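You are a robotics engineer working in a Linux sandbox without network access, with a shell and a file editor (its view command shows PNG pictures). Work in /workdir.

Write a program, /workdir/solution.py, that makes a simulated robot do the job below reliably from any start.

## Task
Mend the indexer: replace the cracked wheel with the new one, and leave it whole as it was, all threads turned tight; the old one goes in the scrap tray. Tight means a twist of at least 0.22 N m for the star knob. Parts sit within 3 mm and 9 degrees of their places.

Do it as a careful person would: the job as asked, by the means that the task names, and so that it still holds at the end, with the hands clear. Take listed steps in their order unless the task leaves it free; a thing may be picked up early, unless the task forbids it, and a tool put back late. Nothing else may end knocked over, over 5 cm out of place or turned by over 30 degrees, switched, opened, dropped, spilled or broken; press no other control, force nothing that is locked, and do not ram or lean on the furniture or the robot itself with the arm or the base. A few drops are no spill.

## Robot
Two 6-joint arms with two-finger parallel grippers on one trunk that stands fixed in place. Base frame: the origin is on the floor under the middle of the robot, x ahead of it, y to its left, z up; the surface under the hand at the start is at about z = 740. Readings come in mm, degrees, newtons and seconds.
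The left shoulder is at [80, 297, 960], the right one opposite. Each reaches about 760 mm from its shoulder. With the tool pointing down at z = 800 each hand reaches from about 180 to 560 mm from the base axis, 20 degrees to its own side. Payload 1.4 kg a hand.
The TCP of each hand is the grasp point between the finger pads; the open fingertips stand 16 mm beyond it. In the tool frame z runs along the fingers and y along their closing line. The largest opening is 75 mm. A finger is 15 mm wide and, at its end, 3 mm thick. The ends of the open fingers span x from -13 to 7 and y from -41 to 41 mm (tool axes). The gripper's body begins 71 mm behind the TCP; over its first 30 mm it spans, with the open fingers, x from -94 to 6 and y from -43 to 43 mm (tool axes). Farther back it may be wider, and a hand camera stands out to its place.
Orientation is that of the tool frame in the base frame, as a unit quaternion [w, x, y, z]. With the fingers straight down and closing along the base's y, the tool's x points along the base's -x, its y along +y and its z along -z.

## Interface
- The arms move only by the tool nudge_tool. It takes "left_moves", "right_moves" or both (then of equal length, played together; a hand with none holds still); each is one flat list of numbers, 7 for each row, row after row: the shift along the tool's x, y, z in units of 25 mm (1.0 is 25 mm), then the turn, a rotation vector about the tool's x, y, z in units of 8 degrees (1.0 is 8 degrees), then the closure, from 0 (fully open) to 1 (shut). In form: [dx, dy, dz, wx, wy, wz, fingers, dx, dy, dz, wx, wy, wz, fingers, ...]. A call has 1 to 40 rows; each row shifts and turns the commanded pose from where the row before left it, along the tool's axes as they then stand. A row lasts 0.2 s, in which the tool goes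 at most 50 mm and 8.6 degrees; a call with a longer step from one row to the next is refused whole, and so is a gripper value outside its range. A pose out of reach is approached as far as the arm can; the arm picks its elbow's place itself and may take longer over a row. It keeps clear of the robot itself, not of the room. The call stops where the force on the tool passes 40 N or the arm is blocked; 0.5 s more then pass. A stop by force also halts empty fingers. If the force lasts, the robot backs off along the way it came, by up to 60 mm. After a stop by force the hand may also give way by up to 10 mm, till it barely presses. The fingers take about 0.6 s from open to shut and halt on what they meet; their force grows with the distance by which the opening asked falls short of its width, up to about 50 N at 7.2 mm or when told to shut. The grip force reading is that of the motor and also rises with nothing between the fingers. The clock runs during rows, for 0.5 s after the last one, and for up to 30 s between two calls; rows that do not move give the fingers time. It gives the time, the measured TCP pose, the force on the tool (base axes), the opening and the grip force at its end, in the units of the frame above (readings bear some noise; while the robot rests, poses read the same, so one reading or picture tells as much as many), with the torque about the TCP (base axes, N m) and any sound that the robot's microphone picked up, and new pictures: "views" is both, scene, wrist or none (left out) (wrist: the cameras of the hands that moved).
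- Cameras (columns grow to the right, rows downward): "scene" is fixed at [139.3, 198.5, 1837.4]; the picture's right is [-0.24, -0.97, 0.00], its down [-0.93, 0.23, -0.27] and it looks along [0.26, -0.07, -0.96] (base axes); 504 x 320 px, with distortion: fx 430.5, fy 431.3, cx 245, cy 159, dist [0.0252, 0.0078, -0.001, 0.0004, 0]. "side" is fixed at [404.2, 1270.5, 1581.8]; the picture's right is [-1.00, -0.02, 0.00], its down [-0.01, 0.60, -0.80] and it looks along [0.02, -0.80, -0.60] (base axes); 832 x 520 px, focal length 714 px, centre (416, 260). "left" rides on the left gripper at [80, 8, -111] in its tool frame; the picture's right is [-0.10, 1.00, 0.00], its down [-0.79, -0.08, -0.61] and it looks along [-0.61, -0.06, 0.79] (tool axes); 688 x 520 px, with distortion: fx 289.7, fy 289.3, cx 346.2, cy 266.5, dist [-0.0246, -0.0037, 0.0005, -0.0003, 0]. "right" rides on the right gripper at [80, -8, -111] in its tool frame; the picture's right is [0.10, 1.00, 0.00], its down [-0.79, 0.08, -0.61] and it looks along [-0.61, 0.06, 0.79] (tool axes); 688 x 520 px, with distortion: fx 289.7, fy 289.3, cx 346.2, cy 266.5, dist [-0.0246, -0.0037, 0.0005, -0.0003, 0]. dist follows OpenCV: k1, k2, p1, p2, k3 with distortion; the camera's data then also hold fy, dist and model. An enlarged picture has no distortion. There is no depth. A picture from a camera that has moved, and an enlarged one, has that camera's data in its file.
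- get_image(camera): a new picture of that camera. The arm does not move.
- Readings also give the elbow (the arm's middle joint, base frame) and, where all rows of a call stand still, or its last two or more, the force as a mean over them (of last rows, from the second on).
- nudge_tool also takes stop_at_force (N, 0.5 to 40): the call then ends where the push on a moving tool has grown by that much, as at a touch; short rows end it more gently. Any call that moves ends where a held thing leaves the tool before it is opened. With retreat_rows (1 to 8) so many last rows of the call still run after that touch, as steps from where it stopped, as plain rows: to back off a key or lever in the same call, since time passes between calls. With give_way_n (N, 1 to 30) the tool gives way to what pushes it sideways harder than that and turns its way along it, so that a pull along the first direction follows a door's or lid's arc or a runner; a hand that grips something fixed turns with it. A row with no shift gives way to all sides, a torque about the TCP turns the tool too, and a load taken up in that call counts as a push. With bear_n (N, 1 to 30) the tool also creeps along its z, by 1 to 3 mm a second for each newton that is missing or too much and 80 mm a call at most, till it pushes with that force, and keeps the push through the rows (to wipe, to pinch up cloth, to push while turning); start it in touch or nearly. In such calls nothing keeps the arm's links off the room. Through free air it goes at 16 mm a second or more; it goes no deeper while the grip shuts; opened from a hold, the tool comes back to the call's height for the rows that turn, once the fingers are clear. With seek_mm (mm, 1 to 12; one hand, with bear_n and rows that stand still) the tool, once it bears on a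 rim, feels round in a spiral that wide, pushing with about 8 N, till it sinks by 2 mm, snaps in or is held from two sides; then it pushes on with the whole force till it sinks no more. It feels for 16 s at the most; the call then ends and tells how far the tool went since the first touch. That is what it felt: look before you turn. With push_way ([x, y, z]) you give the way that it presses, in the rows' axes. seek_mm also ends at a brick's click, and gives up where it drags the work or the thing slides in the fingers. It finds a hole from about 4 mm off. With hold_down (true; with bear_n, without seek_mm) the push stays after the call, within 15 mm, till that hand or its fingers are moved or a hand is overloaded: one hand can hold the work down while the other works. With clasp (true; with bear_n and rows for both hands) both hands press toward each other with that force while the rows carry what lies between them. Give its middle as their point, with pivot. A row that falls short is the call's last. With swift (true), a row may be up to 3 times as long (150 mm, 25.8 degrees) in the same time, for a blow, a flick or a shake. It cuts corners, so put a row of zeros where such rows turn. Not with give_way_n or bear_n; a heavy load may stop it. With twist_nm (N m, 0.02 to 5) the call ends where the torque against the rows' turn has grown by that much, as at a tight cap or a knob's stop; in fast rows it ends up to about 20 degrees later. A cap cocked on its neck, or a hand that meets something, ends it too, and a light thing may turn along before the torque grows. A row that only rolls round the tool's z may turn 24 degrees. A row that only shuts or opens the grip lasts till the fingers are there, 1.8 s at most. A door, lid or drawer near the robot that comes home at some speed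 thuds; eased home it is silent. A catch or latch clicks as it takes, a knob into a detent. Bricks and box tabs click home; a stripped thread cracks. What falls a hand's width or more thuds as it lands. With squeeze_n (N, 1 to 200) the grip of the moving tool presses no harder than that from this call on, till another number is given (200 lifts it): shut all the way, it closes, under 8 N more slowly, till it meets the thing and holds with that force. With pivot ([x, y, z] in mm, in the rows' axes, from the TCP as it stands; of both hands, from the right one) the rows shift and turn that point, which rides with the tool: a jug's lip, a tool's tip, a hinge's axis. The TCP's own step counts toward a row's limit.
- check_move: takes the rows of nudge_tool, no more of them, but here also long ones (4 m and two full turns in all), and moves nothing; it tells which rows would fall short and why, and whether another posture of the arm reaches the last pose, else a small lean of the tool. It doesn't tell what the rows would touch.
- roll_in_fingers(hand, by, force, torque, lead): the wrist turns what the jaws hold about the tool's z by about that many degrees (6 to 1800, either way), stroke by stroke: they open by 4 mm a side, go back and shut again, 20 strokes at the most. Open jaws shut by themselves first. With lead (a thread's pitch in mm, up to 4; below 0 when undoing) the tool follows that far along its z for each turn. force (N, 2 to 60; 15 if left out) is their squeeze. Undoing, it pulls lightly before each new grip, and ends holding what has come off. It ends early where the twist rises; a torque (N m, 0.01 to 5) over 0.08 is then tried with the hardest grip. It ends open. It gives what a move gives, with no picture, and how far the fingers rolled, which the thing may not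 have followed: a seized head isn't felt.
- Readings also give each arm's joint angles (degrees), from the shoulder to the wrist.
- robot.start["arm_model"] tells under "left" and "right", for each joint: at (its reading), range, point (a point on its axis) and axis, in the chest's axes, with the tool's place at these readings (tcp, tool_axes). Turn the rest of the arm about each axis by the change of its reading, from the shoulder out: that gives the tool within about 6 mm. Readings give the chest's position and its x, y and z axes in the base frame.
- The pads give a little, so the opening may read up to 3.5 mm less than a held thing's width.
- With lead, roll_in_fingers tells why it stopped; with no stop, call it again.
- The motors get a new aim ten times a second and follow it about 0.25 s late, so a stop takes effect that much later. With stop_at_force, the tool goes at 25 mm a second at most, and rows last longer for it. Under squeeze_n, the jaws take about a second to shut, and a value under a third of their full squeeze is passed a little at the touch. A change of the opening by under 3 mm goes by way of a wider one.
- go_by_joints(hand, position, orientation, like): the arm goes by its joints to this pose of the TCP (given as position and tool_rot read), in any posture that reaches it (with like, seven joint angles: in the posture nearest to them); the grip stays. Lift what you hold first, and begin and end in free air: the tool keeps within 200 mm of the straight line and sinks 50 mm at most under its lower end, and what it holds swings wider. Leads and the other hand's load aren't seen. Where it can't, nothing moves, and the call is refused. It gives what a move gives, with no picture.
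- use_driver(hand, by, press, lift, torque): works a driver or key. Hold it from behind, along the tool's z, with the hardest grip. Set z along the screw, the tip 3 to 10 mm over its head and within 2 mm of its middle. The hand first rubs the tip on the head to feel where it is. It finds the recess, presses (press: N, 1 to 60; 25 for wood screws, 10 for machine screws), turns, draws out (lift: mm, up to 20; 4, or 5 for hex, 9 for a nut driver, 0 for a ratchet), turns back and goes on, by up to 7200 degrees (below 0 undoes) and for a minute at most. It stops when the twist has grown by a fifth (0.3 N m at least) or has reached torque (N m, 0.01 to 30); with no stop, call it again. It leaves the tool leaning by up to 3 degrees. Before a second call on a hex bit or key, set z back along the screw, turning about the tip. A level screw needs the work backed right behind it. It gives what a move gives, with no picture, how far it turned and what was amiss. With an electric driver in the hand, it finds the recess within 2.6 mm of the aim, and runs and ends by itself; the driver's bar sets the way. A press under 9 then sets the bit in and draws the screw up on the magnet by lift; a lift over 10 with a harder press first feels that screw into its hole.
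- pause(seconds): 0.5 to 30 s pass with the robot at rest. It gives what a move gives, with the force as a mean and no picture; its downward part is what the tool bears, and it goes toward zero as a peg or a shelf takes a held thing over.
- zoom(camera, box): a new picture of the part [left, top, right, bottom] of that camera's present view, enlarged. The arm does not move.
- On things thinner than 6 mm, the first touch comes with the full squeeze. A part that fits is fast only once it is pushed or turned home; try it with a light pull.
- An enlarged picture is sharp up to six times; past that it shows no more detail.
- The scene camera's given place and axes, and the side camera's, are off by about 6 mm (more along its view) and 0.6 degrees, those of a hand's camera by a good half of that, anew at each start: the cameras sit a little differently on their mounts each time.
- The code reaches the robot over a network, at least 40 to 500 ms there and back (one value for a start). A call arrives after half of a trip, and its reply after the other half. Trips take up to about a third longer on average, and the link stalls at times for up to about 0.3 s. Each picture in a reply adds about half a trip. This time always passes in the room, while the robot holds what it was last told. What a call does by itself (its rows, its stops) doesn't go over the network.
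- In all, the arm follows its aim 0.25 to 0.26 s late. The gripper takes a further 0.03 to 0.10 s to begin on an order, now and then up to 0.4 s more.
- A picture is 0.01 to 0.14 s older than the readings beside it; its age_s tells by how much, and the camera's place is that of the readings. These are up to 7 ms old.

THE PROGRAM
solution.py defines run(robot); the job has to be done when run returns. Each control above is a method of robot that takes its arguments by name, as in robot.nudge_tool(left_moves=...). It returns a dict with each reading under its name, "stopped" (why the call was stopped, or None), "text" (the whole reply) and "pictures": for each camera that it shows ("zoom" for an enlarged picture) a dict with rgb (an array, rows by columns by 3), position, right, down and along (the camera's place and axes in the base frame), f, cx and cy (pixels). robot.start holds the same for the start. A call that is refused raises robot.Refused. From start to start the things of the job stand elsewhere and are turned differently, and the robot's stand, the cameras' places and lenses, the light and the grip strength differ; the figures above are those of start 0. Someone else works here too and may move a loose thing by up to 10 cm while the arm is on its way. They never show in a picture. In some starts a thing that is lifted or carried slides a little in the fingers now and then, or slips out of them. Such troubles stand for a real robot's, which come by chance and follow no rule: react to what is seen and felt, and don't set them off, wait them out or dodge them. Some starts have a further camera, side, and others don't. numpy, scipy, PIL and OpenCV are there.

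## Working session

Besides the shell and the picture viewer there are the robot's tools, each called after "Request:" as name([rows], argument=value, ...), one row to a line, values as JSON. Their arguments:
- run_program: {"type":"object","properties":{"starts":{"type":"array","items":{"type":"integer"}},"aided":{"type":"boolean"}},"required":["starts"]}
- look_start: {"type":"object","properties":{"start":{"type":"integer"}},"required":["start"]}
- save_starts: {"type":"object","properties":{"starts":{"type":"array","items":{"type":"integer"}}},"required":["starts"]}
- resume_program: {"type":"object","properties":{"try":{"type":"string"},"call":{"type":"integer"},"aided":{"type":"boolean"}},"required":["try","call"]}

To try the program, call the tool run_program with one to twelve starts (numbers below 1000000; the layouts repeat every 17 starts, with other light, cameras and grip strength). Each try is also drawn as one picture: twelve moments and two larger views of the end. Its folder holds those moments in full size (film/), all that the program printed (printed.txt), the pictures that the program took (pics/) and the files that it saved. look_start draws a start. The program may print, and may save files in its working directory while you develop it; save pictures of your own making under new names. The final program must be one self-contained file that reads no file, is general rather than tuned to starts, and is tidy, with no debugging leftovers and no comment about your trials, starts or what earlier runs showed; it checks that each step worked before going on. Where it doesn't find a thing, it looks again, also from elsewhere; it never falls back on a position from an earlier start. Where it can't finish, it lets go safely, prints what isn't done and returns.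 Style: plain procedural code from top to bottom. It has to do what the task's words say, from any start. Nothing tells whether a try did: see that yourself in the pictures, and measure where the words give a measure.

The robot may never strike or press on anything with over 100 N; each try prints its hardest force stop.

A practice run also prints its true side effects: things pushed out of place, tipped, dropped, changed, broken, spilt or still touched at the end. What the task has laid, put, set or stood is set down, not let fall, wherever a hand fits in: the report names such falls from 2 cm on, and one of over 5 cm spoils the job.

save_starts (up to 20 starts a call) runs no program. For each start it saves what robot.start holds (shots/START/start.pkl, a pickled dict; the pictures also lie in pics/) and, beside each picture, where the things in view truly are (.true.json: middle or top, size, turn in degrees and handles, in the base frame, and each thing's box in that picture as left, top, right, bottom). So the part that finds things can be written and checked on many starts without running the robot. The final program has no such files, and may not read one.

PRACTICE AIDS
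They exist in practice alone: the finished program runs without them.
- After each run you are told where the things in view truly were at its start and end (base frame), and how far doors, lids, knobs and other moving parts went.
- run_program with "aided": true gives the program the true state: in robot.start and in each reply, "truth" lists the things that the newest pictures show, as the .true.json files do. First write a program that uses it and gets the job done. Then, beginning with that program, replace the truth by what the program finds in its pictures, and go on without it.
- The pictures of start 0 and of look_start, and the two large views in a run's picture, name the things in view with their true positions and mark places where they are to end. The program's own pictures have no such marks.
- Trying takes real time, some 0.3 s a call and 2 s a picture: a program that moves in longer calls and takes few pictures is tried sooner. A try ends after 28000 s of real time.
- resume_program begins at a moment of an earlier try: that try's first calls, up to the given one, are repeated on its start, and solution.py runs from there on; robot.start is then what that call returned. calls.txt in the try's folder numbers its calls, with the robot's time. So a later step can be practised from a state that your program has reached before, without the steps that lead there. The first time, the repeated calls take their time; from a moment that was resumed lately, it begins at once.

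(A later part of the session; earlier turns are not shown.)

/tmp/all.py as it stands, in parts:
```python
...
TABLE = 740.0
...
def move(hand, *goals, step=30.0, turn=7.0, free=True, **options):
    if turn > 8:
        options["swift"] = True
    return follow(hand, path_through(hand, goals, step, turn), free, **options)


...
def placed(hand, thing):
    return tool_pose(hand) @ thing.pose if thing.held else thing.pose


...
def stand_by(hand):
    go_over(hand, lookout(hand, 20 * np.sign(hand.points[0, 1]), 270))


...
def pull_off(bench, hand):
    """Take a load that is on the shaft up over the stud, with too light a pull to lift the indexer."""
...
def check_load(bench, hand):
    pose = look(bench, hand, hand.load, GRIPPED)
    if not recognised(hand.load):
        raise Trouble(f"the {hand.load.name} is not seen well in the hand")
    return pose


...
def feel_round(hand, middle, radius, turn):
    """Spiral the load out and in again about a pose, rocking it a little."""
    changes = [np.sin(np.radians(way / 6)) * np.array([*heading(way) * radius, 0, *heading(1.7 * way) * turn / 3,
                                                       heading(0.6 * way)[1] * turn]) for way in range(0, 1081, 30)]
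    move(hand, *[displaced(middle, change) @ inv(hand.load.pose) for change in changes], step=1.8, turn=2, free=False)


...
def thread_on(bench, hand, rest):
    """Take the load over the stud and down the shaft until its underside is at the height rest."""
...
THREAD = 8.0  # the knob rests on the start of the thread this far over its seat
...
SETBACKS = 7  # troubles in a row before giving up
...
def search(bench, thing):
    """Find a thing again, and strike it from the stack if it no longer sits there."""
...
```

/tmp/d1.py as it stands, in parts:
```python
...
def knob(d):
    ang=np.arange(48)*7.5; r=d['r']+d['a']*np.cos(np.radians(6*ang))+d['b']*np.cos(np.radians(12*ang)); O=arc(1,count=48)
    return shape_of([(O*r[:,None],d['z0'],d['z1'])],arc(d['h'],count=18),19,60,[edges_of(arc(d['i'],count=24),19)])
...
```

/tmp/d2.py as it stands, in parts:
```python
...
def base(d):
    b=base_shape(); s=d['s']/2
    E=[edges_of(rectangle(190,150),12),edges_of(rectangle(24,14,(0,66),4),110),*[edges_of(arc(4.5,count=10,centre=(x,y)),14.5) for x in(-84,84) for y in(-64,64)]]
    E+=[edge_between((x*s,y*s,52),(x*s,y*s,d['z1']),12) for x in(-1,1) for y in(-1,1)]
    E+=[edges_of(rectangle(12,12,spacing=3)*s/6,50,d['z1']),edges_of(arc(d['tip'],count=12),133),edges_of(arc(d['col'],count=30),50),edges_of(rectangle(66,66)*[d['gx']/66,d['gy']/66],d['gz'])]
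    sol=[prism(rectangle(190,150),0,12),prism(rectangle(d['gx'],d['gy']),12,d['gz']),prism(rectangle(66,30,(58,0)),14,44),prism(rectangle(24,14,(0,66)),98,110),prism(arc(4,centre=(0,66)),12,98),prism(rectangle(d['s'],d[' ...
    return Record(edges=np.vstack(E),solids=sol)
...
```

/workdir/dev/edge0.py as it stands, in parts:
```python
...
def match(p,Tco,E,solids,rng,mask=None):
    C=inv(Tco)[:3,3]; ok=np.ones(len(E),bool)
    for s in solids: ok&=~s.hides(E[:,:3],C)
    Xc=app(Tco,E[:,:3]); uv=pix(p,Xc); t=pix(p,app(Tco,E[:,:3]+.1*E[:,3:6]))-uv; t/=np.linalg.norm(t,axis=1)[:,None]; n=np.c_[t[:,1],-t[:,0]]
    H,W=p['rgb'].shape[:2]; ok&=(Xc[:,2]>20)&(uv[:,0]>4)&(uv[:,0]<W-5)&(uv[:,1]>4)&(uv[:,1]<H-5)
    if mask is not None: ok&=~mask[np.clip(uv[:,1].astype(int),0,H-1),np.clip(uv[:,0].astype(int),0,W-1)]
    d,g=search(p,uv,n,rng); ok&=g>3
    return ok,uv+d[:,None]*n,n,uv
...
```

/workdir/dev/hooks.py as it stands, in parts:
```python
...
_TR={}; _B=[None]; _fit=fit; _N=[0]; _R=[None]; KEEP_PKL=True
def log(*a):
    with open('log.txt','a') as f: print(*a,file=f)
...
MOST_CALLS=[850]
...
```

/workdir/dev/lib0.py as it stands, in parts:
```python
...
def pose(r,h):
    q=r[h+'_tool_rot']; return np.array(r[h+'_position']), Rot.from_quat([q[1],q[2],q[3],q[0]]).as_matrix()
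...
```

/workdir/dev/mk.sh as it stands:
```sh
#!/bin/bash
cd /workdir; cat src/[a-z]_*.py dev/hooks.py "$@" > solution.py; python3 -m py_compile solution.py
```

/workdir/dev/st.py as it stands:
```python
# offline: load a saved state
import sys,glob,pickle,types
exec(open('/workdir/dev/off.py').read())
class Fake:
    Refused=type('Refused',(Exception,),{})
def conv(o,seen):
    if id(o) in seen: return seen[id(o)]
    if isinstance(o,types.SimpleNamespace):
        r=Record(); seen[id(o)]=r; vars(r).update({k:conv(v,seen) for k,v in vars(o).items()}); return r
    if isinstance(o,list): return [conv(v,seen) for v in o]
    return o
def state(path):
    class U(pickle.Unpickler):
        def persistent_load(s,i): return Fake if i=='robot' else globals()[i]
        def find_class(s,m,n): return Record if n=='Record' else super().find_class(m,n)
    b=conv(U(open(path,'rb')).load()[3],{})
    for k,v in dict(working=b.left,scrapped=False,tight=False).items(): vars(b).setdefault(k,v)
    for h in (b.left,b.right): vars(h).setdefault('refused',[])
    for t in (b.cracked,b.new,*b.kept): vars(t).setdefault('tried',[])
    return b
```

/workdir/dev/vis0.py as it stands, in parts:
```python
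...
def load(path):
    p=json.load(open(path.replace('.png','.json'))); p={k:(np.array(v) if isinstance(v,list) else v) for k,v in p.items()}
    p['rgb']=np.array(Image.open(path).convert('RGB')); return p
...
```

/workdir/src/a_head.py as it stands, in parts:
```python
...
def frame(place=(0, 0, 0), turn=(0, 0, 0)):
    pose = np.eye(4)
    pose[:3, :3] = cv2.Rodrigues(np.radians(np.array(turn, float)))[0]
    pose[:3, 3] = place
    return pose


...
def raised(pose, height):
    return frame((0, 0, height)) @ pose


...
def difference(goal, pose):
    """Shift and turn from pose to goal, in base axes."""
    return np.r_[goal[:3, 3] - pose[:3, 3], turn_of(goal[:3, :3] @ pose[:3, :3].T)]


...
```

Request:
run_program(starts=[120,3000,3003,3004,3005,3007,3008,3009,3010,3011,3012,3014], aided=true)

```text
start 120: the program ran to its end; ended at 906 s after 593 calls; force stops 0; side effects: none; picture: runs/038_start120/film.png
truly, at the start (base frame, mm): indexer base middle [349.0, 62.0, 806.0], turned -91.0 degrees; new wheel middle [366.0, 245.0, 749.0], turned 39.0 degrees; pocket wheel middle [349.0, 62.0, 830.0], turned -91.0 degrees; timing cam middle [349.0, 62.0, 845.0], turned -91.0 degrees; clamp washer middle [349.0, 62.0, 854.0], turned -91.0 degrees; star knob middle [349.0, 62.0, 867.0], turned -91.0 degrees; cracked wheel middle [349.0, 62.0, 799.0], turned -91.0 degrees; scrap tray top [399.0, -201.0, 744.0], turned -87.0 degrees; spares tray middle [368.0, 413.0, 745.0], turned -82.0 degrees; scrap tray middle [399.0, -201.0, 754.0], turned -87.0 degrees
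truly, at the end (base frame, mm): indexer base middle [348.0, 61.0, 806.0], turned -91.0 degrees; new wheel middle [349.0, 61.0, 799.0], turned -92.0 degrees; pocket wheel middle [349.0, 61.0, 830.0], turned -94.0 degrees; timing cam middle [348.0, 61.0, 844.0], turned -97.0 degrees; clamp washer middle [348.0, 62.0, 853.0], turned -129.0 degrees; star knob middle [348.0, 61.0, 867.0], turned 120.0 degrees; cracked wheel middle [401.0, -206.0, 753.0], turned 120.0 degrees; scrap tray top [399.0, -201.0, 744.0], turned -87.0 degrees; spares tray middle [368.0, 413.0, 745.0], turned -82.0 degrees; scrap tray middle [399.0, -201.0, 754.0], turned -87.0 degrees
Trouble: the pocket wheel is not where it was
The indexer is mended.

start 3000: the program ran to its end; ended at 1141 s after 660 calls; force stops 0; side effects: none; picture: runs/038_start3000/film.png
truly, at the start (base frame, mm): indexer base middle [481.0, 110.0, 806.0], turned -124.0 degrees; new wheel middle [571.0, 470.0, 753.0], turned -77.0 degrees; wheel spacer middle [481.0, 110.0, 815.0], turned -124.0 degrees; pocket wheel middle [481.0, 110.0, 830.0], turned -124.0 degrees; timing cam middle [481.0, 110.0, 845.0], turned -124.0 degrees; clamp washer middle [481.0, 110.0, 854.0], turned -124.0 degrees; star knob middle [481.0, 110.0, 867.0], turned -124.0 degrees; cracked wheel middle [481.0, 110.0, 799.0], turned -124.0 degrees; scrap tray top [550.0, -134.0, 744.0], turned -73.0 degrees; scrap tray middle [550.0, -134.0, 754.0], turned -73.0 degrees
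truly, at the end (base frame, mm): indexer base middle [481.0, 110.0, 806.0], turned -124.0 degrees; new wheel middle [481.0, 111.0, 799.0], turned -124.0 degrees; wheel spacer middle [480.0, 110.0, 815.0], turned 133.0 degrees; pocket wheel middle [481.0, 110.0, 830.0], turned -127.0 degrees; timing cam middle [481.0, 110.0, 844.0], turned -129.0 degrees; clamp washer middle [480.0, 111.0, 853.0], turned -8.0 degrees; star knob middle [481.0, 110.0, 867.0], turned 59.0 degrees; cracked wheel middle [545.0, -141.0, 753.0], turned 165.0 degrees; scrap tray top [550.0, -134.0, 744.0], turned -73.0 degrees; spares tray middle [572.0, 478.0, 745.0], turned -55.0 degrees; scrap tray middle [550.0, -134.0, 754.0], turned -73.0 degrees
The indexer is mended.

start 3003: the program ran to its end; ended at 948 s after 621 calls; force stops 0; side effects: none; picture: runs/038_start3003/film.png
truly, at the start (base frame, mm): indexer base middle [426.0, 139.0, 806.0], turned -90.0 degrees; new wheel middle [557.0, 444.0, 753.0], turned -108.0 degrees; pocket wheel middle [426.0, 139.0, 830.0], turned -90.0 degrees; timing cam middle [426.0, 139.0, 845.0], turned -90.0 degrees; clamp washer middle [426.0, 139.0, 854.0], turned -90.0 degrees; star knob middle [426.0, 139.0, 867.0], turned -90.0 degrees; cracked wheel middle [426.0, 139.0, 799.0], turned -90.0 degrees; scrap tray top [506.0, -186.0, 744.0], turned -91.0 degrees; scrap tray middle [506.0, -186.0, 754.0], turned -91.0 degrees; spares tray middle [536.0, 477.0, 745.0], turned -113.0 degrees
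truly, at the end (base frame, mm): indexer base middle [426.0, 139.0, 806.0], turned -90.0 degrees; new wheel middle [426.0, 139.0, 799.0], turned 0.0 degrees; pocket wheel middle [426.0, 139.0, 830.0], turned -93.0 degrees; timing cam middle [426.0, 139.0, 844.0], turned -96.0 degrees; clamp washer middle [426.0, 140.0, 853.0], turned -38.0 degrees; star knob middle [426.0, 139.0, 867.0], turned 110.0 degrees; cracked wheel middle [513.0, -188.0, 753.0], turned -60.0 degrees; scrap tray top [506.0, -186.0, 744.0], turned -91.0 degrees; spares tray middle [536.0, 477.0, 745.0], turned -113.0 degrees; scrap tray middle [506.0, -186.0, 754.0], turned -91.0 degrees
Trouble: the spacer is not where it was
The indexer is mended.

start 3004: the program ran to its end; ended at 1019 s after 600 calls; force stops 0; side effects: none; picture: runs/038_start3004/film.png
truly, at the start (base frame, mm): indexer base middle [426.0, 52.0, 806.0], turned -44.0 degrees; new wheel middle [401.0, 329.0, 753.0], turned 158.0 degrees; wheel spacer middle [426.0, 52.0, 815.0], turned -44.0 degrees; pocket wheel middle [426.0, 52.0, 830.0], turned -44.0 degrees; timing cam middle [426.0, 52.0, 845.0], turned -44.0 degrees; clamp washer middle [426.0, 52.0, 854.0], turned -44.0 degrees; star knob middle [426.0, 52.0, 867.0], turned -44.0 degrees; cracked wheel middle [426.0, 52.0, 799.0], turned -44.0 degrees; scrap tray top [407.0, -219.0, 744.0], turned -105.0 degrees; scrap tray middle [407.0, -219.0, 754.0], turned -105.0 degrees; spares tray middle [428.0, 309.0, 745.0], turned -80.0 degrees
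truly, at the end (base frame, mm): indexer base middle [426.0, 52.0, 806.0], turned -45.0 degrees; new wheel middle [426.0, 52.0, 799.0], turned 45.0 degrees; pocket wheel middle [426.0, 52.0, 830.0], turned -48.0 degrees; timing cam middle [426.0, 52.0, 844.0], turned -50.0 degrees; clamp washer middle [426.0, 52.0, 853.0], turned -144.0 degrees; star knob middle [426.0, 52.0, 867.0], turned 167.0 degrees; cracked wheel middle [405.0, -225.0, 753.0], turned -74.0 degrees; scrap tray top [407.0, -219.0, 744.0], turned -105.0 degrees; spares tray middle [428.0, 309.0, 745.0], turned -80.0 degrees; scrap tray middle [407.0, -219.0, 754.0], turned -105.0 degrees
Trouble: the pocket wheel is not where it was
The indexer is mended.

start 3005: the program ran to its end; ended at 868 s after 588 calls; force stops 0; side effects: none; picture: runs/038_start3005/film.png
truly, at the start (base frame, mm): indexer base middle [358.0, 26.0, 806.0], turned -141.0 degrees; new wheel middle [351.0, 265.0, 753.0], turned 15.0 degrees; wheel spacer middle [358.0, 26.0, 815.0], turned -141.0 degrees; pocket wheel middle [358.0, 26.0, 830.0], turned -141.0 degrees; timing cam middle [358.0, 26.0, 845.0], turned -141.0 degrees; clamp washer middle [358.0, 26.0, 854.0], turned -141.0 degrees; star knob middle [358.0, 26.0, 867.0], turned -141.0 degrees; cracked wheel middle [358.0, 26.0, 799.0], turned -141.0 degrees; scrap tray top [406.0, -250.0, 744.0], turned -79.0 degrees; scrap tray middle [406.0, -250.0, 754.0], turned -79.0 degrees; spares tray middle [384.0, 263.0, 745.0], turned -78.0 degrees; indexer leaflet middle [664.0, -6.0, 873.0], turned -88.0 degrees
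truly, at the end (base frame, mm): indexer base middle [357.0, 26.0, 806.0], turned -142.0 degrees; new wheel middle [356.0, 26.0, 799.0], turned 37.0 degrees; pocket wheel middle [357.0, 26.0, 830.0], turned -145.0 degrees; timing cam middle [357.0, 26.0, 844.0], turned -148.0 degrees; clamp washer middle [356.0, 26.0, 853.0], turned -175.0 degrees; star knob middle [357.0, 26.0, 867.0], turned 81.0 degrees; cracked wheel middle [408.0, -253.0, 753.0], turned 59.0 degrees; scrap tray top [406.0, -250.0, 744.0], turned -79.0 degrees; spares tray middle [384.0, 263.0, 745.0], turned -78.0 degrees; scrap tray middle [406.0, -250.0, 754.0], turned -79.0 degrees
The indexer is mended.

start 3007: the program ran to its end; ended at 928 s after 577 calls; force stops 0; side effects: none; picture: runs/038_start3007/film.png
truly, at the start (base frame, mm): indexer base middle [342.0, 44.0, 806.0], turned -41.0 degrees; new wheel middle [462.0, 282.0, 753.0], turned 167.0 degrees; pocket wheel middle [342.0, 44.0, 830.0], turned -41.0 degrees; timing cam middle [342.0, 44.0, 845.0], turned -41.0 degrees; clamp washer middle [342.0, 44.0, 854.0], turned -41.0 degrees; star knob middle [342.0, 44.0, 867.0], turned -41.0 degrees; cracked wheel middle [342.0, 44.0, 799.0], turned -41.0 degrees; scrap tray top [414.0, -280.0, 744.0], turned -70.0 degrees; scrap tray middle [414.0, -280.0, 754.0], turned -70.0 degrees; spares tray middle [461.0, 310.0, 745.0], turned -102.0 degrees
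truly, at the end (base frame, mm): indexer base middle [342.0, 44.0, 806.0], turned -41.0 degrees; new wheel middle [342.0, 44.0, 799.0], turned 49.0 degrees; pocket wheel middle [342.0, 44.0, 830.0], turned -44.0 degrees; timing cam middle [342.0, 44.0, 844.0], turned -46.0 degrees; clamp washer middle [342.0, 44.0, 853.0], turned -38.0 degrees; star knob middle [342.0, 44.0, 867.0], turned 170.0 degrees; cracked wheel middle [415.0, -283.0, 753.0], turned -179.0 degrees; scrap tray top [414.0, -280.0, 744.0], turned -70.0 degrees; scrap tray middle [414.0, -280.0, 754.0], turned -70.0 degrees; spares tray middle [461.0, 310.0, 745.0], turned -102.0 degrees
The indexer is mended.

start 3008: the program ran to its end; ended at 969 s after 571 calls; force stops 0; side effects: none; picture: runs/038_start3008/film.png
truly, at the start (base frame, mm): indexer base middle [390.0, 54.0, 806.0], turned -122.0 degrees; new wheel middle [498.0, 310.0, 753.0], turned -52.0 degrees; pocket wheel middle [390.0, 54.0, 830.0], turned -122.0 degrees; timing cam middle [390.0, 54.0, 845.0], turned -122.0 degrees; clamp washer middle [390.0, 54.0, 854.0], turned -122.0 degrees; star knob middle [390.0, 54.0, 867.0], turned -122.0 degrees; cracked wheel middle [390.0, 54.0, 799.0], turned -122.0 degrees; scrap tray top [475.0, -223.0, 744.0], turned -57.0 degrees; scrap tray middle [475.0, -223.0, 754.0], turned -57.0 degrees; spares tray middle [510.0, 331.0, 745.0], turned -94.0 degrees
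truly, at the end (base frame, mm): indexer base middle [390.0, 54.0, 806.0], turned -122.0 degrees; new wheel middle [390.0, 54.0, 799.0], turned 148.0 degrees; pocket wheel middle [390.0, 54.0, 830.0], turned -125.0 degrees; timing cam middle [390.0, 54.0, 844.0], turned -127.0 degrees; clamp washer middle [389.0, 55.0, 853.0], turned 140.0 degrees; star knob middle [390.0, 54.0, 867.0], turned 79.0 degrees; cracked wheel middle [471.0, -226.0, 753.0], turned 105.0 degrees; scrap tray top [475.0, -223.0, 744.0], turned -57.0 degrees; spares tray middle [511.0, 333.0, 745.0], turned -94.0 degrees; scrap tray middle [475.0, -223.0, 754.0], turned -57.0 degrees
The indexer is mended.

start 3009: the program ran to its end; ended at 978 s after 560 calls; force stops 0; side effects: none; picture: runs/038_start3009/film.png
truly, at the start (base frame, mm): indexer base middle [424.0, 162.0, 806.0], turned -104.0 degrees; new wheel middle [401.0, 530.0, 753.0], turned -135.0 degrees; pocket wheel middle [424.0, 162.0, 830.0], turned -104.0 degrees; timing cam middle [424.0, 162.0, 845.0], turned -104.0 degrees; clamp washer middle [424.0, 162.0, 854.0], turned -104.0 degrees; star knob middle [424.0, 162.0, 867.0], turned -104.0 degrees; cracked wheel middle [424.0, 162.0, 799.0], turned -104.0 degrees; scrap tray top [449.0, -80.0, 744.0], turned -88.0 degrees; scrap tray middle [449.0, -80.0, 754.0], turned -88.0 degrees; spares tray middle [426.0, 502.0, 745.0], turned -100.0 degrees; indexer leaflet middle [717.0, 188.0, 873.0], turned -108.0 degrees
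truly, at the end (base frame, mm): indexer base middle [424.0, 162.0, 806.0], turned -104.0 degrees; new wheel middle [424.0, 162.0, 799.0], turned 166.0 degrees; pocket wheel middle [424.0, 162.0, 830.0], turned -107.0 degrees; timing cam middle [424.0, 162.0, 844.0], turned -110.0 degrees; clamp washer middle [423.0, 162.0, 853.0], turned -115.0 degrees; star knob middle [424.0, 162.0, 867.0], turned 103.0 degrees; cracked wheel middle [446.0, -81.0, 753.0], turned -135.0 degrees; scrap tray top [449.0, -80.0, 744.0], turned -88.0 degrees; spares tray middle [426.0, 502.0, 745.0], turned -100.0 degrees; scrap tray middle [449.0, -80.0, 754.0], turned -88.0 degrees
The indexer is mended.

start 3010: the program ran to its end; ended at 960 s after 582 calls; force stops 0; side effects: none; picture: runs/038_start3010/film.png
truly, at the start (base frame, mm): indexer base middle [349.0, 62.0, 806.0], turned -91.0 degrees; new wheel middle [366.0, 245.0, 749.0], turned 38.0 degrees; pocket wheel middle [349.0, 62.0, 830.0], turned -91.0 degrees; timing cam middle [349.0, 62.0, 845.0], turned -91.0 degrees; clamp washer middle [349.0, 62.0, 854.0], turned -91.0 degrees; star knob middle [349.0, 62.0, 867.0], turned -91.0 degrees; cracked wheel middle [349.0, 62.0, 799.0], turned -91.0 degrees; scrap tray top [399.0, -202.0, 744.0], turned -87.0 degrees; scrap tray middle [399.0, -202.0, 754.0], turned -87.0 degrees; spares tray middle [368.0, 413.0, 745.0], turned -82.0 degrees; indexer leaflet middle [716.0, 163.0, 873.0], turned -95.0 degrees
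truly, at the end (base frame, mm): indexer base middle [349.0, 62.0, 806.0], turned -91.0 degrees; new wheel middle [349.0, 62.0, 799.0], turned -92.0 degrees; pocket wheel middle [349.0, 62.0, 830.0], turned -94.0 degrees; timing cam middle [349.0, 62.0, 844.0], turned -96.0 degrees; clamp washer middle [349.0, 62.0, 853.0], turned 80.0 degrees; star knob middle [349.0, 62.0, 867.0], turned 124.0 degrees; cracked wheel middle [401.0, -200.0, 753.0], turned 135.0 degrees; scrap tray top [399.0, -202.0, 744.0], turned -87.0 degrees; spares tray middle [368.0, 413.0, 745.0], turned -82.0 degrees; scrap tray middle [399.0, -202.0, 754.0], turned -87.0 degrees
The indexer is mended.

start 3011: the program ran to its end; ended at 884 s after 599 calls; force stops 0; side effects: none; picture: runs/038_start3011/film.png
truly, at the start (base frame, mm): indexer base middle [361.0, 176.0, 806.0], turned -61.0 degrees; new wheel middle [400.0, 571.0, 753.0], turned 19.0 degrees; pocket wheel middle [361.0, 176.0, 830.0], turned -61.0 degrees; timing cam middle [361.0, 176.0, 845.0], turned -61.0 degrees; clamp washer middle [361.0, 176.0, 854.0], turned -61.0 degrees; star knob middle [361.0, 176.0, 867.0], turned -61.0 degrees; cracked wheel middle [361.0, 176.0, 799.0], turned -61.0 degrees; scrap tray top [387.0, -55.0, 744.0], turned -95.0 degrees; scrap tray middle [387.0, -55.0, 754.0], turned -95.0 degrees; spares tray middle [400.0, 550.0, 745.0], turned -121.0 degrees
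truly, at the end (base frame, mm): indexer base middle [361.0, 176.0, 806.0], turned -61.0 degrees; new wheel middle [361.0, 176.0, 799.0], turned -62.0 degrees; pocket wheel middle [361.0, 176.0, 830.0], turned -64.0 degrees; timing cam middle [361.0, 176.0, 844.0], turned -67.0 degrees; clamp washer middle [360.0, 176.0, 853.0], turned -10.0 degrees; star knob middle [361.0, 176.0, 867.0], turned 147.0 degrees; cracked wheel middle [393.0, -48.0, 753.0], turned 44.0 degrees; scrap tray top [387.0, -55.0, 744.0], turned -95.0 degrees; spares tray middle [400.0, 550.0, 745.0], turned -121.0 degrees; scrap tray middle [387.0, -55.0, 754.0], turned -95.0 degrees
The indexer is mended.

start 3012: the program ran to its end; ended at 1011 s after 630 calls; force stops 0; side effects: none; picture: runs/038_start3012/film.png
truly, at the start (base frame, mm): indexer base middle [459.0, 99.0, 806.0], turned -127.0 degrees; new wheel middle [515.0, 463.0, 753.0], turned -54.0 degrees; pocket wheel middle [459.0, 99.0, 830.0], turned -127.0 degrees; timing cam middle [459.0, 99.0, 845.0], turned -127.0 degrees; clamp washer middle [459.0, 99.0, 854.0], turned -127.0 degrees; star knob middle [459.0, 99.0, 867.0], turned -127.0 degrees; cracked wheel middle [459.0, 99.0, 799.0], turned -127.0 degrees; scrap tray top [467.0, -145.0, 744.0], turned -86.0 degrees; scrap tray middle [467.0, -145.0, 754.0], turned -86.0 degrees
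truly, at the end (base frame, mm): indexer base middle [458.0, 101.0, 806.0], turned -129.0 degrees; new wheel middle [458.0, 101.0, 799.0], turned 51.0 degrees; pocket wheel middle [458.0, 101.0, 830.0], turned -131.0 degrees; timing cam middle [458.0, 101.0, 844.0], turned -134.0 degrees; clamp washer middle [458.0, 102.0, 853.0], turned 138.0 degrees; star knob middle [458.0, 101.0, 867.0], turned 77.0 degrees; cracked wheel middle [469.0, -150.0, 753.0], turned -165.0 degrees; scrap tray top [467.0, -146.0, 744.0], turned -86.0 degrees; spares tray middle [539.0, 470.0, 745.0], turned -81.0 degrees; scrap tray middle [467.0, -146.0, 754.0], turned -86.0 degrees
Trouble: the star knob slipped out of the left hand
The indexer is mended.

start 3014: the program ran to its end; ended at 992 s after 581 calls; force stops 0; side effects: none; picture: runs/038_start3014/film.png
truly, at the start (base frame, mm): indexer base middle [336.0, 207.0, 806.0], turned -62.0 degrees; new wheel middle [418.0, 411.0, 753.0], turned -136.0 degrees; pocket wheel middle [336.0, 207.0, 830.0], turned -62.0 degrees; timing cam middle [336.0, 207.0, 845.0], turned -62.0 degrees; clamp washer middle [336.0, 207.0, 854.0], turned -62.0 degrees; star knob middle [336.0, 207.0, 867.0], turned -62.0 degrees; cracked wheel middle [336.0, 207.0, 799.0], turned -62.0 degrees; scrap tray top [396.0, -123.0, 744.0], turned -57.0 degrees; scrap tray middle [396.0, -123.0, 754.0], turned -57.0 degrees; spares tray middle [407.0, 429.0, 745.0], turned -92.0 degrees
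truly, at the end (base frame, mm): indexer base middle [336.0, 207.0, 806.0], turned -62.0 degrees; new wheel middle [336.0, 206.0, 799.0], turned 117.0 degrees; pocket wheel middle [336.0, 207.0, 830.0], turned -66.0 degrees; timing cam middle [336.0, 207.0, 844.0], turned -68.0 degrees; clamp washer middle [335.0, 207.0, 853.0], turned -54.0 degrees; star knob middle [336.0, 207.0, 867.0], turned 123.0 degrees; cracked wheel middle [399.0, -131.0, 753.0], turned -121.0 degrees; scrap tray top [396.0, -123.0, 744.0], turned -57.0 degrees; spares tray middle [407.0, 429.0, 745.0], turned -92.0 degrees; scrap tray middle [396.0, -123.0, 754.0], turned -57.0 degrees
The indexer is mended.
```

```bash
cd /workdir; cat src/[a-z]_*.py > solution.py; python3 -c "
import json
for k in [548,554,557,560,564,568,573,610,615,618,621,625,629,634,672,675,678]:
    d=json.load(open(f'runs/036_start120/pics/{k}_zoom.json')); print(k,d['position'],d['along'])
"; for r in runs/038_*; do echo $r $(grep "pause T" $r/log.txt | tail -1); grep -h -E "check_load<(slide_down|line_up)<thread_on" $r/log.txt | grep "star" | sed -E 's/.*check_load<([a-z_]+).*star :/\1 /; s/ (crack|washe|pocke|timin|space|new w):[0-9.]+\/[0-9]+//g; s/ +/ /g' | cut -c1-150 | tail -3; done
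```

```text
548 [308.5, 134.7, 1030.5] [0.3327, -0.4669, -0.8193]
554 [308.4, 132.7, 1012.9] [0.3525, -0.4642, -0.8125]
557 [308.5, 133.2, 1013.4] [0.3515, -0.4615, -0.8145]
560 [307.1, 134.6, 1008.3] [0.3434, -0.4597, -0.819]
564 [306.4, 134.8, 1008.3] [0.3451, -0.4594, -0.8185]
568 [306.5, 134.4, 1008.1] [0.3461, -0.4571, -0.8193]
573 [306.4, 134.0, 1007.9] [0.3463, -0.4595, -0.8179]
610 [306.5, 132.1, 1031.3] [0.3304, -0.4577, -0.8255]
615 [309.0, 133.4, 1013.1] [0.3454, -0.4621, -0.8168]
618 [309.0, 134.4, 1012.7] [0.3445, -0.4594, -0.8188]
621 [308.0, 135.1, 1007.2] [0.3453, -0.4599, -0.818]
625 [307.1, 136.2, 1006.2] [0.3502, -0.4667, -0.8121]
629 [307.0, 136.1, 1006.0] [0.3515, -0.4638, -0.8132]
634 [306.6, 136.0, 1005.9] [0.3521, -0.4636, -0.8131]
672 [311.0, 132.9, 1031.8] [0.3358, -0.4581, -0.8231]
675 [310.8, 132.3, 1013.9] [0.3384, -0.4587, -0.8216]
678 [310.7, 131.8, 1001.3] [0.3407, -0.4607, -0.8196]
runs/038_start120 pause T [0.28, 0.67, 1.27]
line_up 0.89/160 index:0.87/125 [ 356.99 53.6 896.36 -104.79 0.21] in [-0.55 -0.13 17.72] ERR [ 0.6 -0.4 -0.1] -0.3 true tilt 0
line_up 0.88/158 index:0.87/106 [ 356.84 53.38 879.09 -104.96 0.33] in [-0.37 -0.15 17.54] ERR [ 0.5 -0.6 -0.4] -0.5 true tilt 1
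slide_down 0.88/159 index:0.83/96 [ 356.73 53.43 866.01 -104.79 0.22] in [-0.22 -0.13 17.39] ERR [ 0.4 0.4 -0.5] -0.3 true tilt 0
runs/038_start3000 pause T [-0.05, 0.3, 1.2]
line_up 0.85/155 index:0.89/161 [ 479.75 106.78 877.81 -164.96 0.35] in [-0.15 -0.14 17.61] ERR [ 0.4 -0.4 -0.7] 0.3 true tilt 0
slide_down 0.87/159 index:0.63/108 [ 477.94 107.32 871.64 -165.13 0.63] in [-0.09 -0.13 17.57] ERR [ 0.6 0.2 -1.9] 0.1 true tilt 1
slide_down 0.83/151 index:0.90/166 [ 480.34 106.41 865.12 -164.86 0.54] in [ 0.16 -0.06 17.4 ] ERR [-0. 0.3 -0.4] -0.6 true tilt 0
runs/038_start3003 pause T [0.11, 0.25, 1.14]
line_up 0.91/173 index:0.88/77 [ 426.26 138.56 876.4 -120.22 0.3 ] in [-1.23 -0.06 16.67] ERR [ 0.2 -1.2 -0.1] 0.4 true tilt 0
line_up 0.93/177 index:0.90/84 [ 428.6 139.57 878.07 -120.04 0.14] in [-1.28 -0.08 16.72] ERR [-0.5 -1.2 -0.4] -0.4 true tilt 0
slide_down 0.90/172 index:0.74/68 [ 428.2 138.96 864.5 -120.09 0.46] in [-1.14 -0.01 16.69] ERR [ 0.1 -0.9 -1. ] -0.4 true tilt 0
runs/038_start3004 pause T [0.08, 0.42, 1.31]
line_up 0.88/168 index:0.85/102 [427.77 58.47 880.1 -59.83 0.22] in [ 0.05 -0.16 16.03] ERR [ 0.3 -0.4 -1.4] 0.4 true tilt 0
line_up 0.85/162 index:0.90/111 [426.64 58.01 876.18 -59.91 0.17] in [ 0.12 -0.11 15.89] ERR [ 0.2 0.1 -0.3] 0.3 true tilt 0
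slide_down 0.85/162 index:0.83/108 [426.55 58.98 864.66 -59.75 0.5 ] in [ 0.29 -0.18 15.83] ERR [ 0.1 0.1 -0.8] 0.4 true tilt 0
runs/038_start3005 pause T [0.79, 0.75, 1.26]
line_up 0.92/169 index:0.88/152 [ 366.38 25.77 892.04 -150.03 0.34] in [ 1.61 -0.05 19.34] ERR [-0.2 -0.3 -0.5] -0.2 true tilt 1
line_up 0.91/168 index:0.85/150 [ 365.85 25.97 878.4 -150.15 0.13] in [ 1.71 -0.05 19.25] ERR [ 0.2 -0.1 -0.1] -0.3 true tilt 0
slide_down 0.90/165 index:0.86/160 [ 365.81 25.93 864.74 -150.34 0.23] in [ 1.85 -0.03 19.22] ERR [ 0.2 -0.2 -0.8] -0.5 true tilt 0
runs/038_start3007 pause T [-0.01, 0.41, 1.07]
line_up 0.93/170 index:0.85/137 [338.87 36.57 893.4 -60.23 0.51] in [ 0.91 -0.02 18.49] ERR [-0.1 -0.9 -0.1] -0.5 true tilt 0
line_up 0.95/172 index:0.86/127 [341.5 34.31 879.31 -60.04 0.16] in [ 0.94 -0.01 18.47] ERR [-0.5 -0.1 -0.2] -0.3 true tilt 1
slide_down 0.96/174 index:0.73/104 [341.16 34.94 864.84 -60.04 0.43] in [ 1.19 0.01 18.42] ERR [ 0.2 -0.5 -0.7] -0.3 true tilt 0
runs/038_start3008 pause T [-0.12, 0.28, 0.8]
line_up 0.88/161 index:0.85/121 [ 392.15 57.93 893.38 -134.91 0.46] in [-0.75 0.09 18.71] ERR [ 1.1 -0.4 -0.1] -0.2 true tilt 0
line_up 0.87/159 index:0.87/123 [ 391.6 58.41 878. -134.77 0.13] in [-0.78 0.11 18.78] ERR [ 1.5 0.1 -0.5] -0.1 true tilt 0
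slide_down 0.87/160 index:0.87/117 [ 392.76 58.34 865.99 -135.37 0.38] in [-0.59 0.04 18.58] ERR [ 0.6 0.1 -0.5] -0.7 true tilt 1
runs/038_start3009 pause T [-0.05, 0.39, 1.02]
line_up 0.88/161 index:0.88/136 [ 424.14 160.61 896.39 -119.98 0.49] in [-2.21 -0.22 16.58] ERR [ 0.1 -0.9 -0.1] -0.7 true tilt 1
line_up 0.88/161 index:0.84/145 [ 425.61 160.86 879.11 -119.95 0.3 ] in [-2.18 -0.27 16.6 ] ERR [ 0.6 -0.7 -0.4] 0.3 true tilt 0
slide_down 0.88/160 index:0.84/155 [ 425.35 160.38 864.83 -120.12 0.3 ] in [-1.98 -0.22 16.41] ERR [ 0.3 -0.2 -0.7] 0.2 true tilt 0
runs/038_start3010 pause T [0.31, 0.46, 1.31]
line_up 0.90/163 index:0.94/118 [ 353.39 69.39 879.34 -104.85 0.24] in [ 0.39 -0.25 18.24] ERR [-0.2 -0.4 -0.2] -0.6 true tilt 1
line_up 0.91/166 index:0.89/109 [ 352.79 70.37 878.42 -105.18 0.01] in [ 0.39 -0.24 18.25] ERR [ 0.3 -0.5 -0.1] 0.0 true tilt 0
slide_down 0.91/164 index:0.85/101 [ 353.64 70.77 865.12 -105.21 0.33] in [ 0.53 -0.23 18.25] ERR [ 0.2 -0.1 -0.4] 0.0 true tilt 0
runs/038_start3011 pause T [0.07, 0.75, 1.3]
slide_down 0.90/161 index:0.70/89 [360.79 177.31 872.28 -75. 0.01] in [-1.58 -0.03 16.84] ERR [ 0.7 -0.4 -0.2] 0.0 true tilt 1
slide_down 0.91/162 index:0.75/97 [360.6 177.08 872.25 -74.88 0.14] in [-1.56 -0.03 16.81] ERR [ 0.5 -0.6 -0.2] 0.1 true tilt 1
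slide_down 0.89/159 index:0.79/99 [362.57 177.51 865.06 -75.33 0.61] in [-1.42 -0.06 16.76] ERR [ 0.6 -0.2 -0.4] -0.3 true tilt 0
runs/038_start3012 pause T [0.06, -0.65, 1.16]
line_up 0.86/156 index:0.91/131 [ 455.27 96.95 874.5 -150.1 0.57] in [ 0.93 -0.12 17.67] ERR [-0. -0.5 -0. ] 0.5 true tilt 1
line_up 0.86/156 index:0.87/125 [ 458.06 94.98 878.72 -150.18 0.22] in [ 0.98 -0.13 17.64] ERR [-0.3 -0.4 0.2] 0.4 true tilt 0
slide_down 0.86/155 index:0.79/112 [ 457.3 95.12 864.62 -150.04 0.32] in [ 1.01 -0.09 17.66] ERR [-0.1 -0.2 -0.9] 0.6 true tilt 0
runs/038_start3014 pause T [0.05, 0.52, 1.19]
line_up 0.88/167 index:0.84/85 [ 337.99 204.81 876.71 -104.48 0.04] in [-0.84 -0.09 16.53] ERR [ 1.6 0.2 -0.8] 0.1 true tilt 0
slide_down 0.88/167 index:0.79/76 [ 336.22 205.5 872.45 -105.11 0.2 ] in [-0.73 -0.09 16.41] ERR [ 0.9 -0.1 -0. ] 0.5 true tilt 0
slide_down 0.89/170 index:0.83/79 [ 338.16 205.63 864.9 -105.25 0.46] in [-0.63 -0.19 16.38] ERR [ 0.8 0. -0.6] 0.4 true tilt 0
```

```bash
cd /workdir; cat > dev/slides.py <<'E'
import re
exec(open('/workdir/dev/st.py').read())
rows=[]
for d in sorted(sum((glob.glob(f'runs/{r}_start*') for r in sys.argv[1:]),[])):
    try: b=state(d+'/state1.pkl')
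    except Exception as e: continue
    c=b.base.pose[:2,3]; u=(c-b.left.points[0,:2]); u/=norm(u); v=np.array([-u[1],u[0]]); seq=[]
    for l in open(d+'/log.txt'):
        m=re.match(r'\s+fit\d+ look<check_load<(slide_down|line_up)<thread_on dT \[[^\]]*\] ([a-z ]+):\S+ [^\[]*\[([^\]]*)\]',l)
        if m:
            p=np.array(m[3].split(),float); e=re.search(r'ERR \[([^\]]*)\]',l); e=np.array(e[1].split(),float) if e else np.zeros(3)
            seq.append((m[1],m[2],(p[:2]-c)@u,(p[:2]-c)@v,p[2]-TABLE,(p[:2]-e[:2]-c)@u,(p[:2]-e[:2]-c)@v))
        elif l.startswith('STATE') and seq:
            k=max(i for i,s in enumerate(seq) if s[0]=='line_up'); rows.append((d[5:],seq[k:])); seq=[]
import collections
n=collections.Counter(); st=collections.Counter(); ok=collections.defaultdict(list)
for d,seq in rows:
    name=seq[0][1]; n[name]+=1; usual={'star ':1,'washe':2}.get(name,3)
    if len(seq)-1>usual:
        st[name]+=1; print(d,name,' | '.join(f'{s[2]:.1f},{s[3]:.1f} ({s[5]:.1f},{s[6]:.1f}) z{s[4]:.0f}' for s in seq))
    else: ok[name].append(seq[0][2:])
print(n,st)
for k,v in ok.items(): print(k,np.mean(v,0),np.std(v,0))
print(np.array(ok['star '])[:,3:].round(1).tolist())
E
python3 dev/slides.py 034 035 038
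```

```text
034_start72 timin 0.3,-0.6 (0.0,0.0) z139 | -3.2,-0.3 (-4.2,0.1) z132 | -0.8,1.0 (-1.4,1.8) z121 | 0.1,0.2 (-0.0,-0.0) z99 | 0.1,0.3 (0.0,0.1) z99
034_start72 star  -0.5,0.5 (-1.2,0.8) z137 | -1.2,0.8 (-2.2,0.6) z132 | 0.2,-0.1 (-0.0,0.0) z125
034_start80 space 0.6,0.7 (1.1,1.9) z138 | 1.7,1.2 (1.9,2.4) z125 | -0.5,1.2 (-0.3,2.3) z105 | -0.8,-0.6 (-0.0,0.0) z95 | -0.7,-0.5 (-0.1,0.1) z67
034_start80 timin 0.6,-0.2 (0.5,-0.8) z141 | -1.4,0.1 (-1.4,0.2) z124 | -2.6,-0.4 (-2.2,-0.3) z108 | -0.6,-0.2 (-0.8,-0.6) z100 | -0.4,-0.3 (0.0,-0.0) z100
034_start80 star  -0.9,0.3 (-1.0,-0.4) z138 | -2.6,-0.8 (-2.2,-0.5) z133 | -0.8,0.3 (-0.1,0.1) z125
034_start83 star  -0.1,-0.0 (0.7,0.7) z138 | -2.5,0.1 (-2.2,0.8) z132 | -2.3,0.5 (-2.1,0.8) z133 | -0.1,-0.1 (-0.0,0.0) z125
034_start84 space -0.3,-0.7 (-0.2,-1.4) z136 | 1.7,1.5 (1.7,1.2) z126 | -0.4,0.4 (-0.6,0.7) z104 | 0.0,0.3 (0.3,-0.0) z70 | -0.5,0.5 (-0.0,-0.0) z69
034_start84 washe -0.6,0.3 (-0.6,0.8) z138 | -2.8,0.4 (-2.8,0.5) z133 | -2.8,0.4 (-2.8,0.4) z133 | 0.5,-0.0 (0.6,-0.8) z124 | -1.1,0.1 (-0.8,-0.6) z111
034_start85 new w 0.8,0.8 (0.5,1.3) z138 | -1.2,0.8 (-1.8,1.6) z122 | -2.2,1.3 (-2.7,1.2) z109 | 0.3,0.5 (-0.4,0.9) z93 | 0.3,0.6 (-0.3,0.9) z50
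034_start85 space 0.0,0.1 (0.0,0.1) z139 | 0.0,-0.8 (0.2,-1.0) z125 | 0.2,-0.5 (-0.0,0.1) z99 | 0.1,-0.4 (-0.2,-0.0) z69 | 4.6,-0.2 (0.3,0.1) z65
034_start88 space -0.5,1.1 (-0.4,0.9) z136 | -0.3,0.9 (-0.5,0.9) z122 | 0.3,0.6 (-0.1,0.0) z101 | 0.3,0.4 (-0.0,0.0) z69 | 1.4,4.2 (0.0,0.1) z63
034_start88 star  0.8,0.5 (0.9,0.5) z139 | 2.5,0.3 (2.3,0.1) z133 | 3.2,-1.8 (3.2,-1.8) z132 | 2.6,0.1 (2.4,0.1) z133 | 4.3,0.3 (4.7,0.2) z133
034_start94 washe -0.3,0.7 (0.8,0.7) z138 | -0.2,0.4 (0.8,0.7) z126 | -0.4,-0.0 (0.7,-0.7) z111 | -1.2,0.1 (-0.0,-0.1) z111
035_start72 star  -0.6,-0.3 (-1.0,-0.1) z137 | -1.8,-0.0 (-2.1,-0.4) z132 | -0.1,-0.0 (-0.0,0.1) z125
035_start80 pocke -0.5,0.2 (0.0,0.0) z138 | 2.5,-0.2 (2.3,0.3) z128 | 0.4,0.5 (0.1,0.0) z105 | 0.2,-0.3 (-0.0,-0.1) z98 | 0.3,0.1 (0.0,-0.0) z83 | 0.4,0.2 (-0.0,0.0) z81
035_start81 space -0.5,-1.0 (-0.1,-1.5) z136 | -0.7,0.3 (-0.7,-0.7) z124 | -0.5,-0.2 (-0.7,-0.7) z101 | -0.2,0.5 (0.0,0.1) z69 | 0.3,3.9 (-0.0,0.6) z66
035_start83 washe -0.6,-0.3 (-0.1,0.1) z137 | -0.2,-0.4 (1.4,-0.0) z124 | -0.3,-0.1 (1.5,-0.1) z112 | -0.4,0.6 (0.8,0.7) z111
035_start84 pocke 0.2,-1.2 (-0.2,-1.4) z140 | -2.5,-1.3 (-2.5,-1.8) z120 | -2.6,-1.6 (-2.4,-1.8) z109 | -0.5,-0.3 (-0.8,-0.6) z95 | -0.5,-0.5 (-0.8,-0.7) z81
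035_start84 washe -0.4,-0.3 (-0.1,0.1) z138 | -0.1,0.2 (0.0,0.0) z124 | 2.3,-0.5 (0.0,-0.0) z120 | 0.3,-0.1 (0.7,-0.8) z111
035_start84 star  -0.2,1.0 (-0.7,0.8) z136 | -1.6,1.0 (-2.0,1.0) z132 | -0.1,-0.1 (0.0,0.0) z125
035_start88 space -0.2,-1.1 (-0.4,-1.3) z138 | 0.4,-0.3 (0.5,-0.9) z126 | 0.1,-0.2 (0.5,-0.9) z100 | -0.1,-0.3 (0.0,0.0) z69 | 0.6,2.1 (0.1,0.0) z66
035_start94 pocke -0.5,0.0 (0.1,-0.0) z139 | 2.5,0.9 (3.7,0.5) z126 | 2.5,0.5 (2.9,-0.1) z109 | 0.3,-0.1 (0.6,-0.7) z98 | 0.3,-0.1 (0.7,-0.7) z81
035_start94 star  0.5,-0.0 (-0.0,0.1) z138 | -1.8,-0.2 (-1.4,0.1) z132 | -1.9,0.2 (-2.0,0.8) z132 | -1.7,-1.5 (-1.4,-1.4) z133 | 0.3,-0.1 (-0.0,0.0) z125
038_start3000 new w 0.2,0.8 (0.0,0.0) z139 | 2.8,1.3 (2.7,1.3) z124 | 2.8,0.9 (2.7,1.3) z109 | 2.2,2.1 (2.0,3.1) z108 | 0.1,0.1 (-0.0,-0.1) z92 | 0.3,0.1 (-0.0,-0.0) z50
038_start3000 space -0.5,-1.0 (-0.5,-1.4) z139 | -0.6,-0.8 (-0.9,-0.4) z124 | 0.1,-0.2 (-0.0,-0.1) z100 | -0.6,-0.3 (-1.4,0.5) z69 | -0.2,5.4 (-1.3,1.0) z62
038_start3000 pocke 1.8,-0.0 (1.4,-0.4) z139 | 2.4,0.0 (2.3,-0.1) z128 | 2.4,-0.3 (2.3,0.0) z109 | 2.7,1.4 (2.9,1.3) z109 | 0.0,-0.1 (-0.0,-0.0) z96 | -0.0,-0.2 (-0.0,0.0) z81
038_start3000 star  -0.9,0.2 (-1.4,0.4) z138 | -2.8,-0.0 (-3.2,-0.5) z132 | -0.2,0.2 (-0.1,-0.1) z125
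038_start3004 space 0.0,-0.4 (-0.0,0.0) z138 | -0.4,0.2 (0.0,0.0) z120 | 1.4,-2.2 (1.4,-2.2) z117 | 0.3,0.1 (-0.0,0.1) z99 | -0.1,0.5 (-0.5,0.8) z69
038_start3004 timin 0.5,0.2 (0.0,0.0) z140 | -1.3,-0.6 (-1.7,-1.1) z123 | -2.5,-1.0 (-3.1,-0.8) z108 | -0.2,0.2 (-0.5,0.9) z99 | -0.1,-0.1 (-0.5,0.8) z100
038_start3008 pocke -0.1,0.1 (-0.1,0.1) z137 | -1.0,0.5 (-1.5,0.3) z124 | -2.4,0.4 (-2.9,0.5) z109 | -0.1,0.0 (-0.0,-0.0) z96 | -0.6,0.1 (-0.6,0.8) z81
038_start3010 pocke 0.7,0.5 (0.0,-0.0) z139 | -1.4,0.3 (-1.3,0.2) z125 | -2.4,0.8 (-2.7,0.3) z109 | 0.4,0.2 (0.2,-0.1) z97 | 0.4,0.2 (0.2,-0.0) z81
038_start3011 star  0.1,0.3 (-0.9,-0.4) z139 | -1.2,-0.1 (-2.2,0.2) z132 | -1.1,-0.9 (-1.9,-0.8) z132 | -1.2,-1.1 (-1.9,-0.8) z132 | 0.5,-0.0 (-0.1,-0.0) z125
038_start3012 new w 0.5,-0.8 (-0.5,-1.3) z139 | -1.0,-0.7 (-1.3,-1.8) z125 | -2.5,-0.8 (-2.7,-1.4) z108 | -0.3,-0.4 (-0.8,-0.4) z95 | -0.3,-0.6 (-0.9,-0.4) z50
038_start3012 space -0.5,0.6 (-0.9,-0.4) z139 | -0.3,0.4 (-0.9,-0.4) z124 | 0.5,-0.2 (0.6,-0.9) z101 | 0.5,-0.2 (0.4,-0.9) z69 | 1.2,2.0 (0.6,-0.8) z66
038_start3014 pocke 0.2,1.1 (-0.3,1.0) z139 | -5.1,1.4 (-5.8,1.3) z133 | -3.4,0.1 (-3.3,-0.1) z122 | -3.6,-0.1 (-4.3,-0.4) z109 | -0.7,-0.1 (-1.0,-0.4) z96 | -0.6,0.0 (-1.0,-0.3) z81
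038_start3014 star  0.8,-0.6 (-0.6,-1.3) z137 | -1.1,-0.5 (-2.0,-0.7) z132 | 0.7,0.3 (-0.0,0.0) z125
Counter({'star ': 43, 'new w': 41, 'space': 37, 'pocke': 35, 'timin': 34, 'washe': 34}) Counter({'star ': 10, 'space': 9, 'pocke': 7, 'washe': 4, 'timin': 3, 'new w': 3})
new w [  0.04   0.11 137.91   0.21  -0.2 ] [0.57 0.6  0.93 0.7  0.79]
space [  0.03  -0.03 137.75   0.01  -0.08] [0.55 0.55 1.04 0.72 0.78]
pocke [  0.17   0.05 138.13   0.28   0.1 ] [0.57 0.69 1.28 0.64 1.02]
timin [ -0.19  -0.1  137.68  -0.43  -0.17] [0.51 0.55 1.01 0.71 1.03]
washe [ -0.2    0.05 137.98  -0.16   0.22] [0.53 0.48 0.98 0.69 0.73]
star  [  0.21  -0.1  137.89  -0.19  -0.  ] [0.63 0.52 0.97 0.96 0.78]
[[-2.3, -1.0], [-1.4, 0.5], [-0.1, 0.1], [-1.8, -0.9], [-0.8, -0.6], [-0.4, 1.0], [0.6, -0.8], [0.4, -0.9], [0.7, 0.5], [0.2, -1.0], [1.0, 0.5], [-1.4, 0.4], [0.7, -0.7], [-0.0, 0.0], [-1.9, 1.3], [-1.7, -1.0], [0.7, 0.7], [0.1, 1.5], [-0.0, -0.0], [1.0, 0.4], [0.3, -0.9], [-0.7, 0.8], [-0.8, -0.6], [0.7, 0.7], [0.0, 0.0], [0.5, 1.3], [0.5, -0.9], [0.0, 0.0], [1.4, -0.0], [-1.6, -1.2], [-0.4, 0.9], [-0.8, -0.6], [0.9, 0.5]]
```

```bash
cd /workdir; for d in runs/038* runs/036* runs/035*; do rm -rf $d/fit*.jpg $d/fit*.pkl; [ $d = runs/035_start80 ] || rm -rf $d/pics; done; cat > dev/spiral.py <<'E'
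MOST_CALLS[0]=720; SETBACKS=7; KEEP_PKL=False; _V=[int(_rng.integers(3))]
_Image.Image.save=lambda *a,**k:None
def slide_down(bench, hand, goal, slack):
    part = hand.load
    for attempt in range(4):
        if attempt:
            if attempt==1: _V[0]=(_V[0]+1)%3
            miss = difference(goal, placed(hand, part))
            middle = frame((*np.clip(miss[:2], -3, 3)*(_V[0]>0), -miss[2] - 3.3)) @ goal
            feel_round(hand, middle, (2 if _V[0]==2 else 3) + attempt / 2, 1 + 2.5 * attempt * (part.shape.period == 90))
        move(hand, raised(goal, -3 - 3 * attempt) @ inv(part.pose), step=5, free=False, stop_at_force=16)
        if check_load(bench, hand)[2, 3] - goal[2, 3] < slack:
            log('RESULT',_V[0] if attempt else '-',attempt,_TR['indexer base'][1]['centre'][:2],_TR['indexer base'][1]['yaw']); return
    log('RESULT',_V[0],'fail',_TR['indexer base'][1]['centre'][:2],_TR['indexer base'][1]['yaw'])
_seatings=seatings
def seatings(bench,hand,part,in_tool): return [(c+_rng.uniform(0,2),g) for c,g in _seatings(bench,hand,part,in_tool)]
_park=park
def park(bench,hand,cost=None):
    if hand.load is bench.knob and _sys._getframe(1).f_code.co_name=='set_aside':
        while True:
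            stand_by(hand); thread_on(bench,hand,bench.knob.seat+THREAD); pull_off(bench,hand)
    _park(bench,hand,cost)
E
dev/mk.sh dev/spiral.py; grep -n "def difference" -A4 src/a_head.py
```

```text
69:def difference(goal, pose):
70-    """Shift and turn from pose to goal, in base axes."""
71-    return np.r_[goal[:3, 3] - pose[:3, 3], turn_of(goal[:3, :3] @ pose[:3, :3].T)]
72-
73-
```

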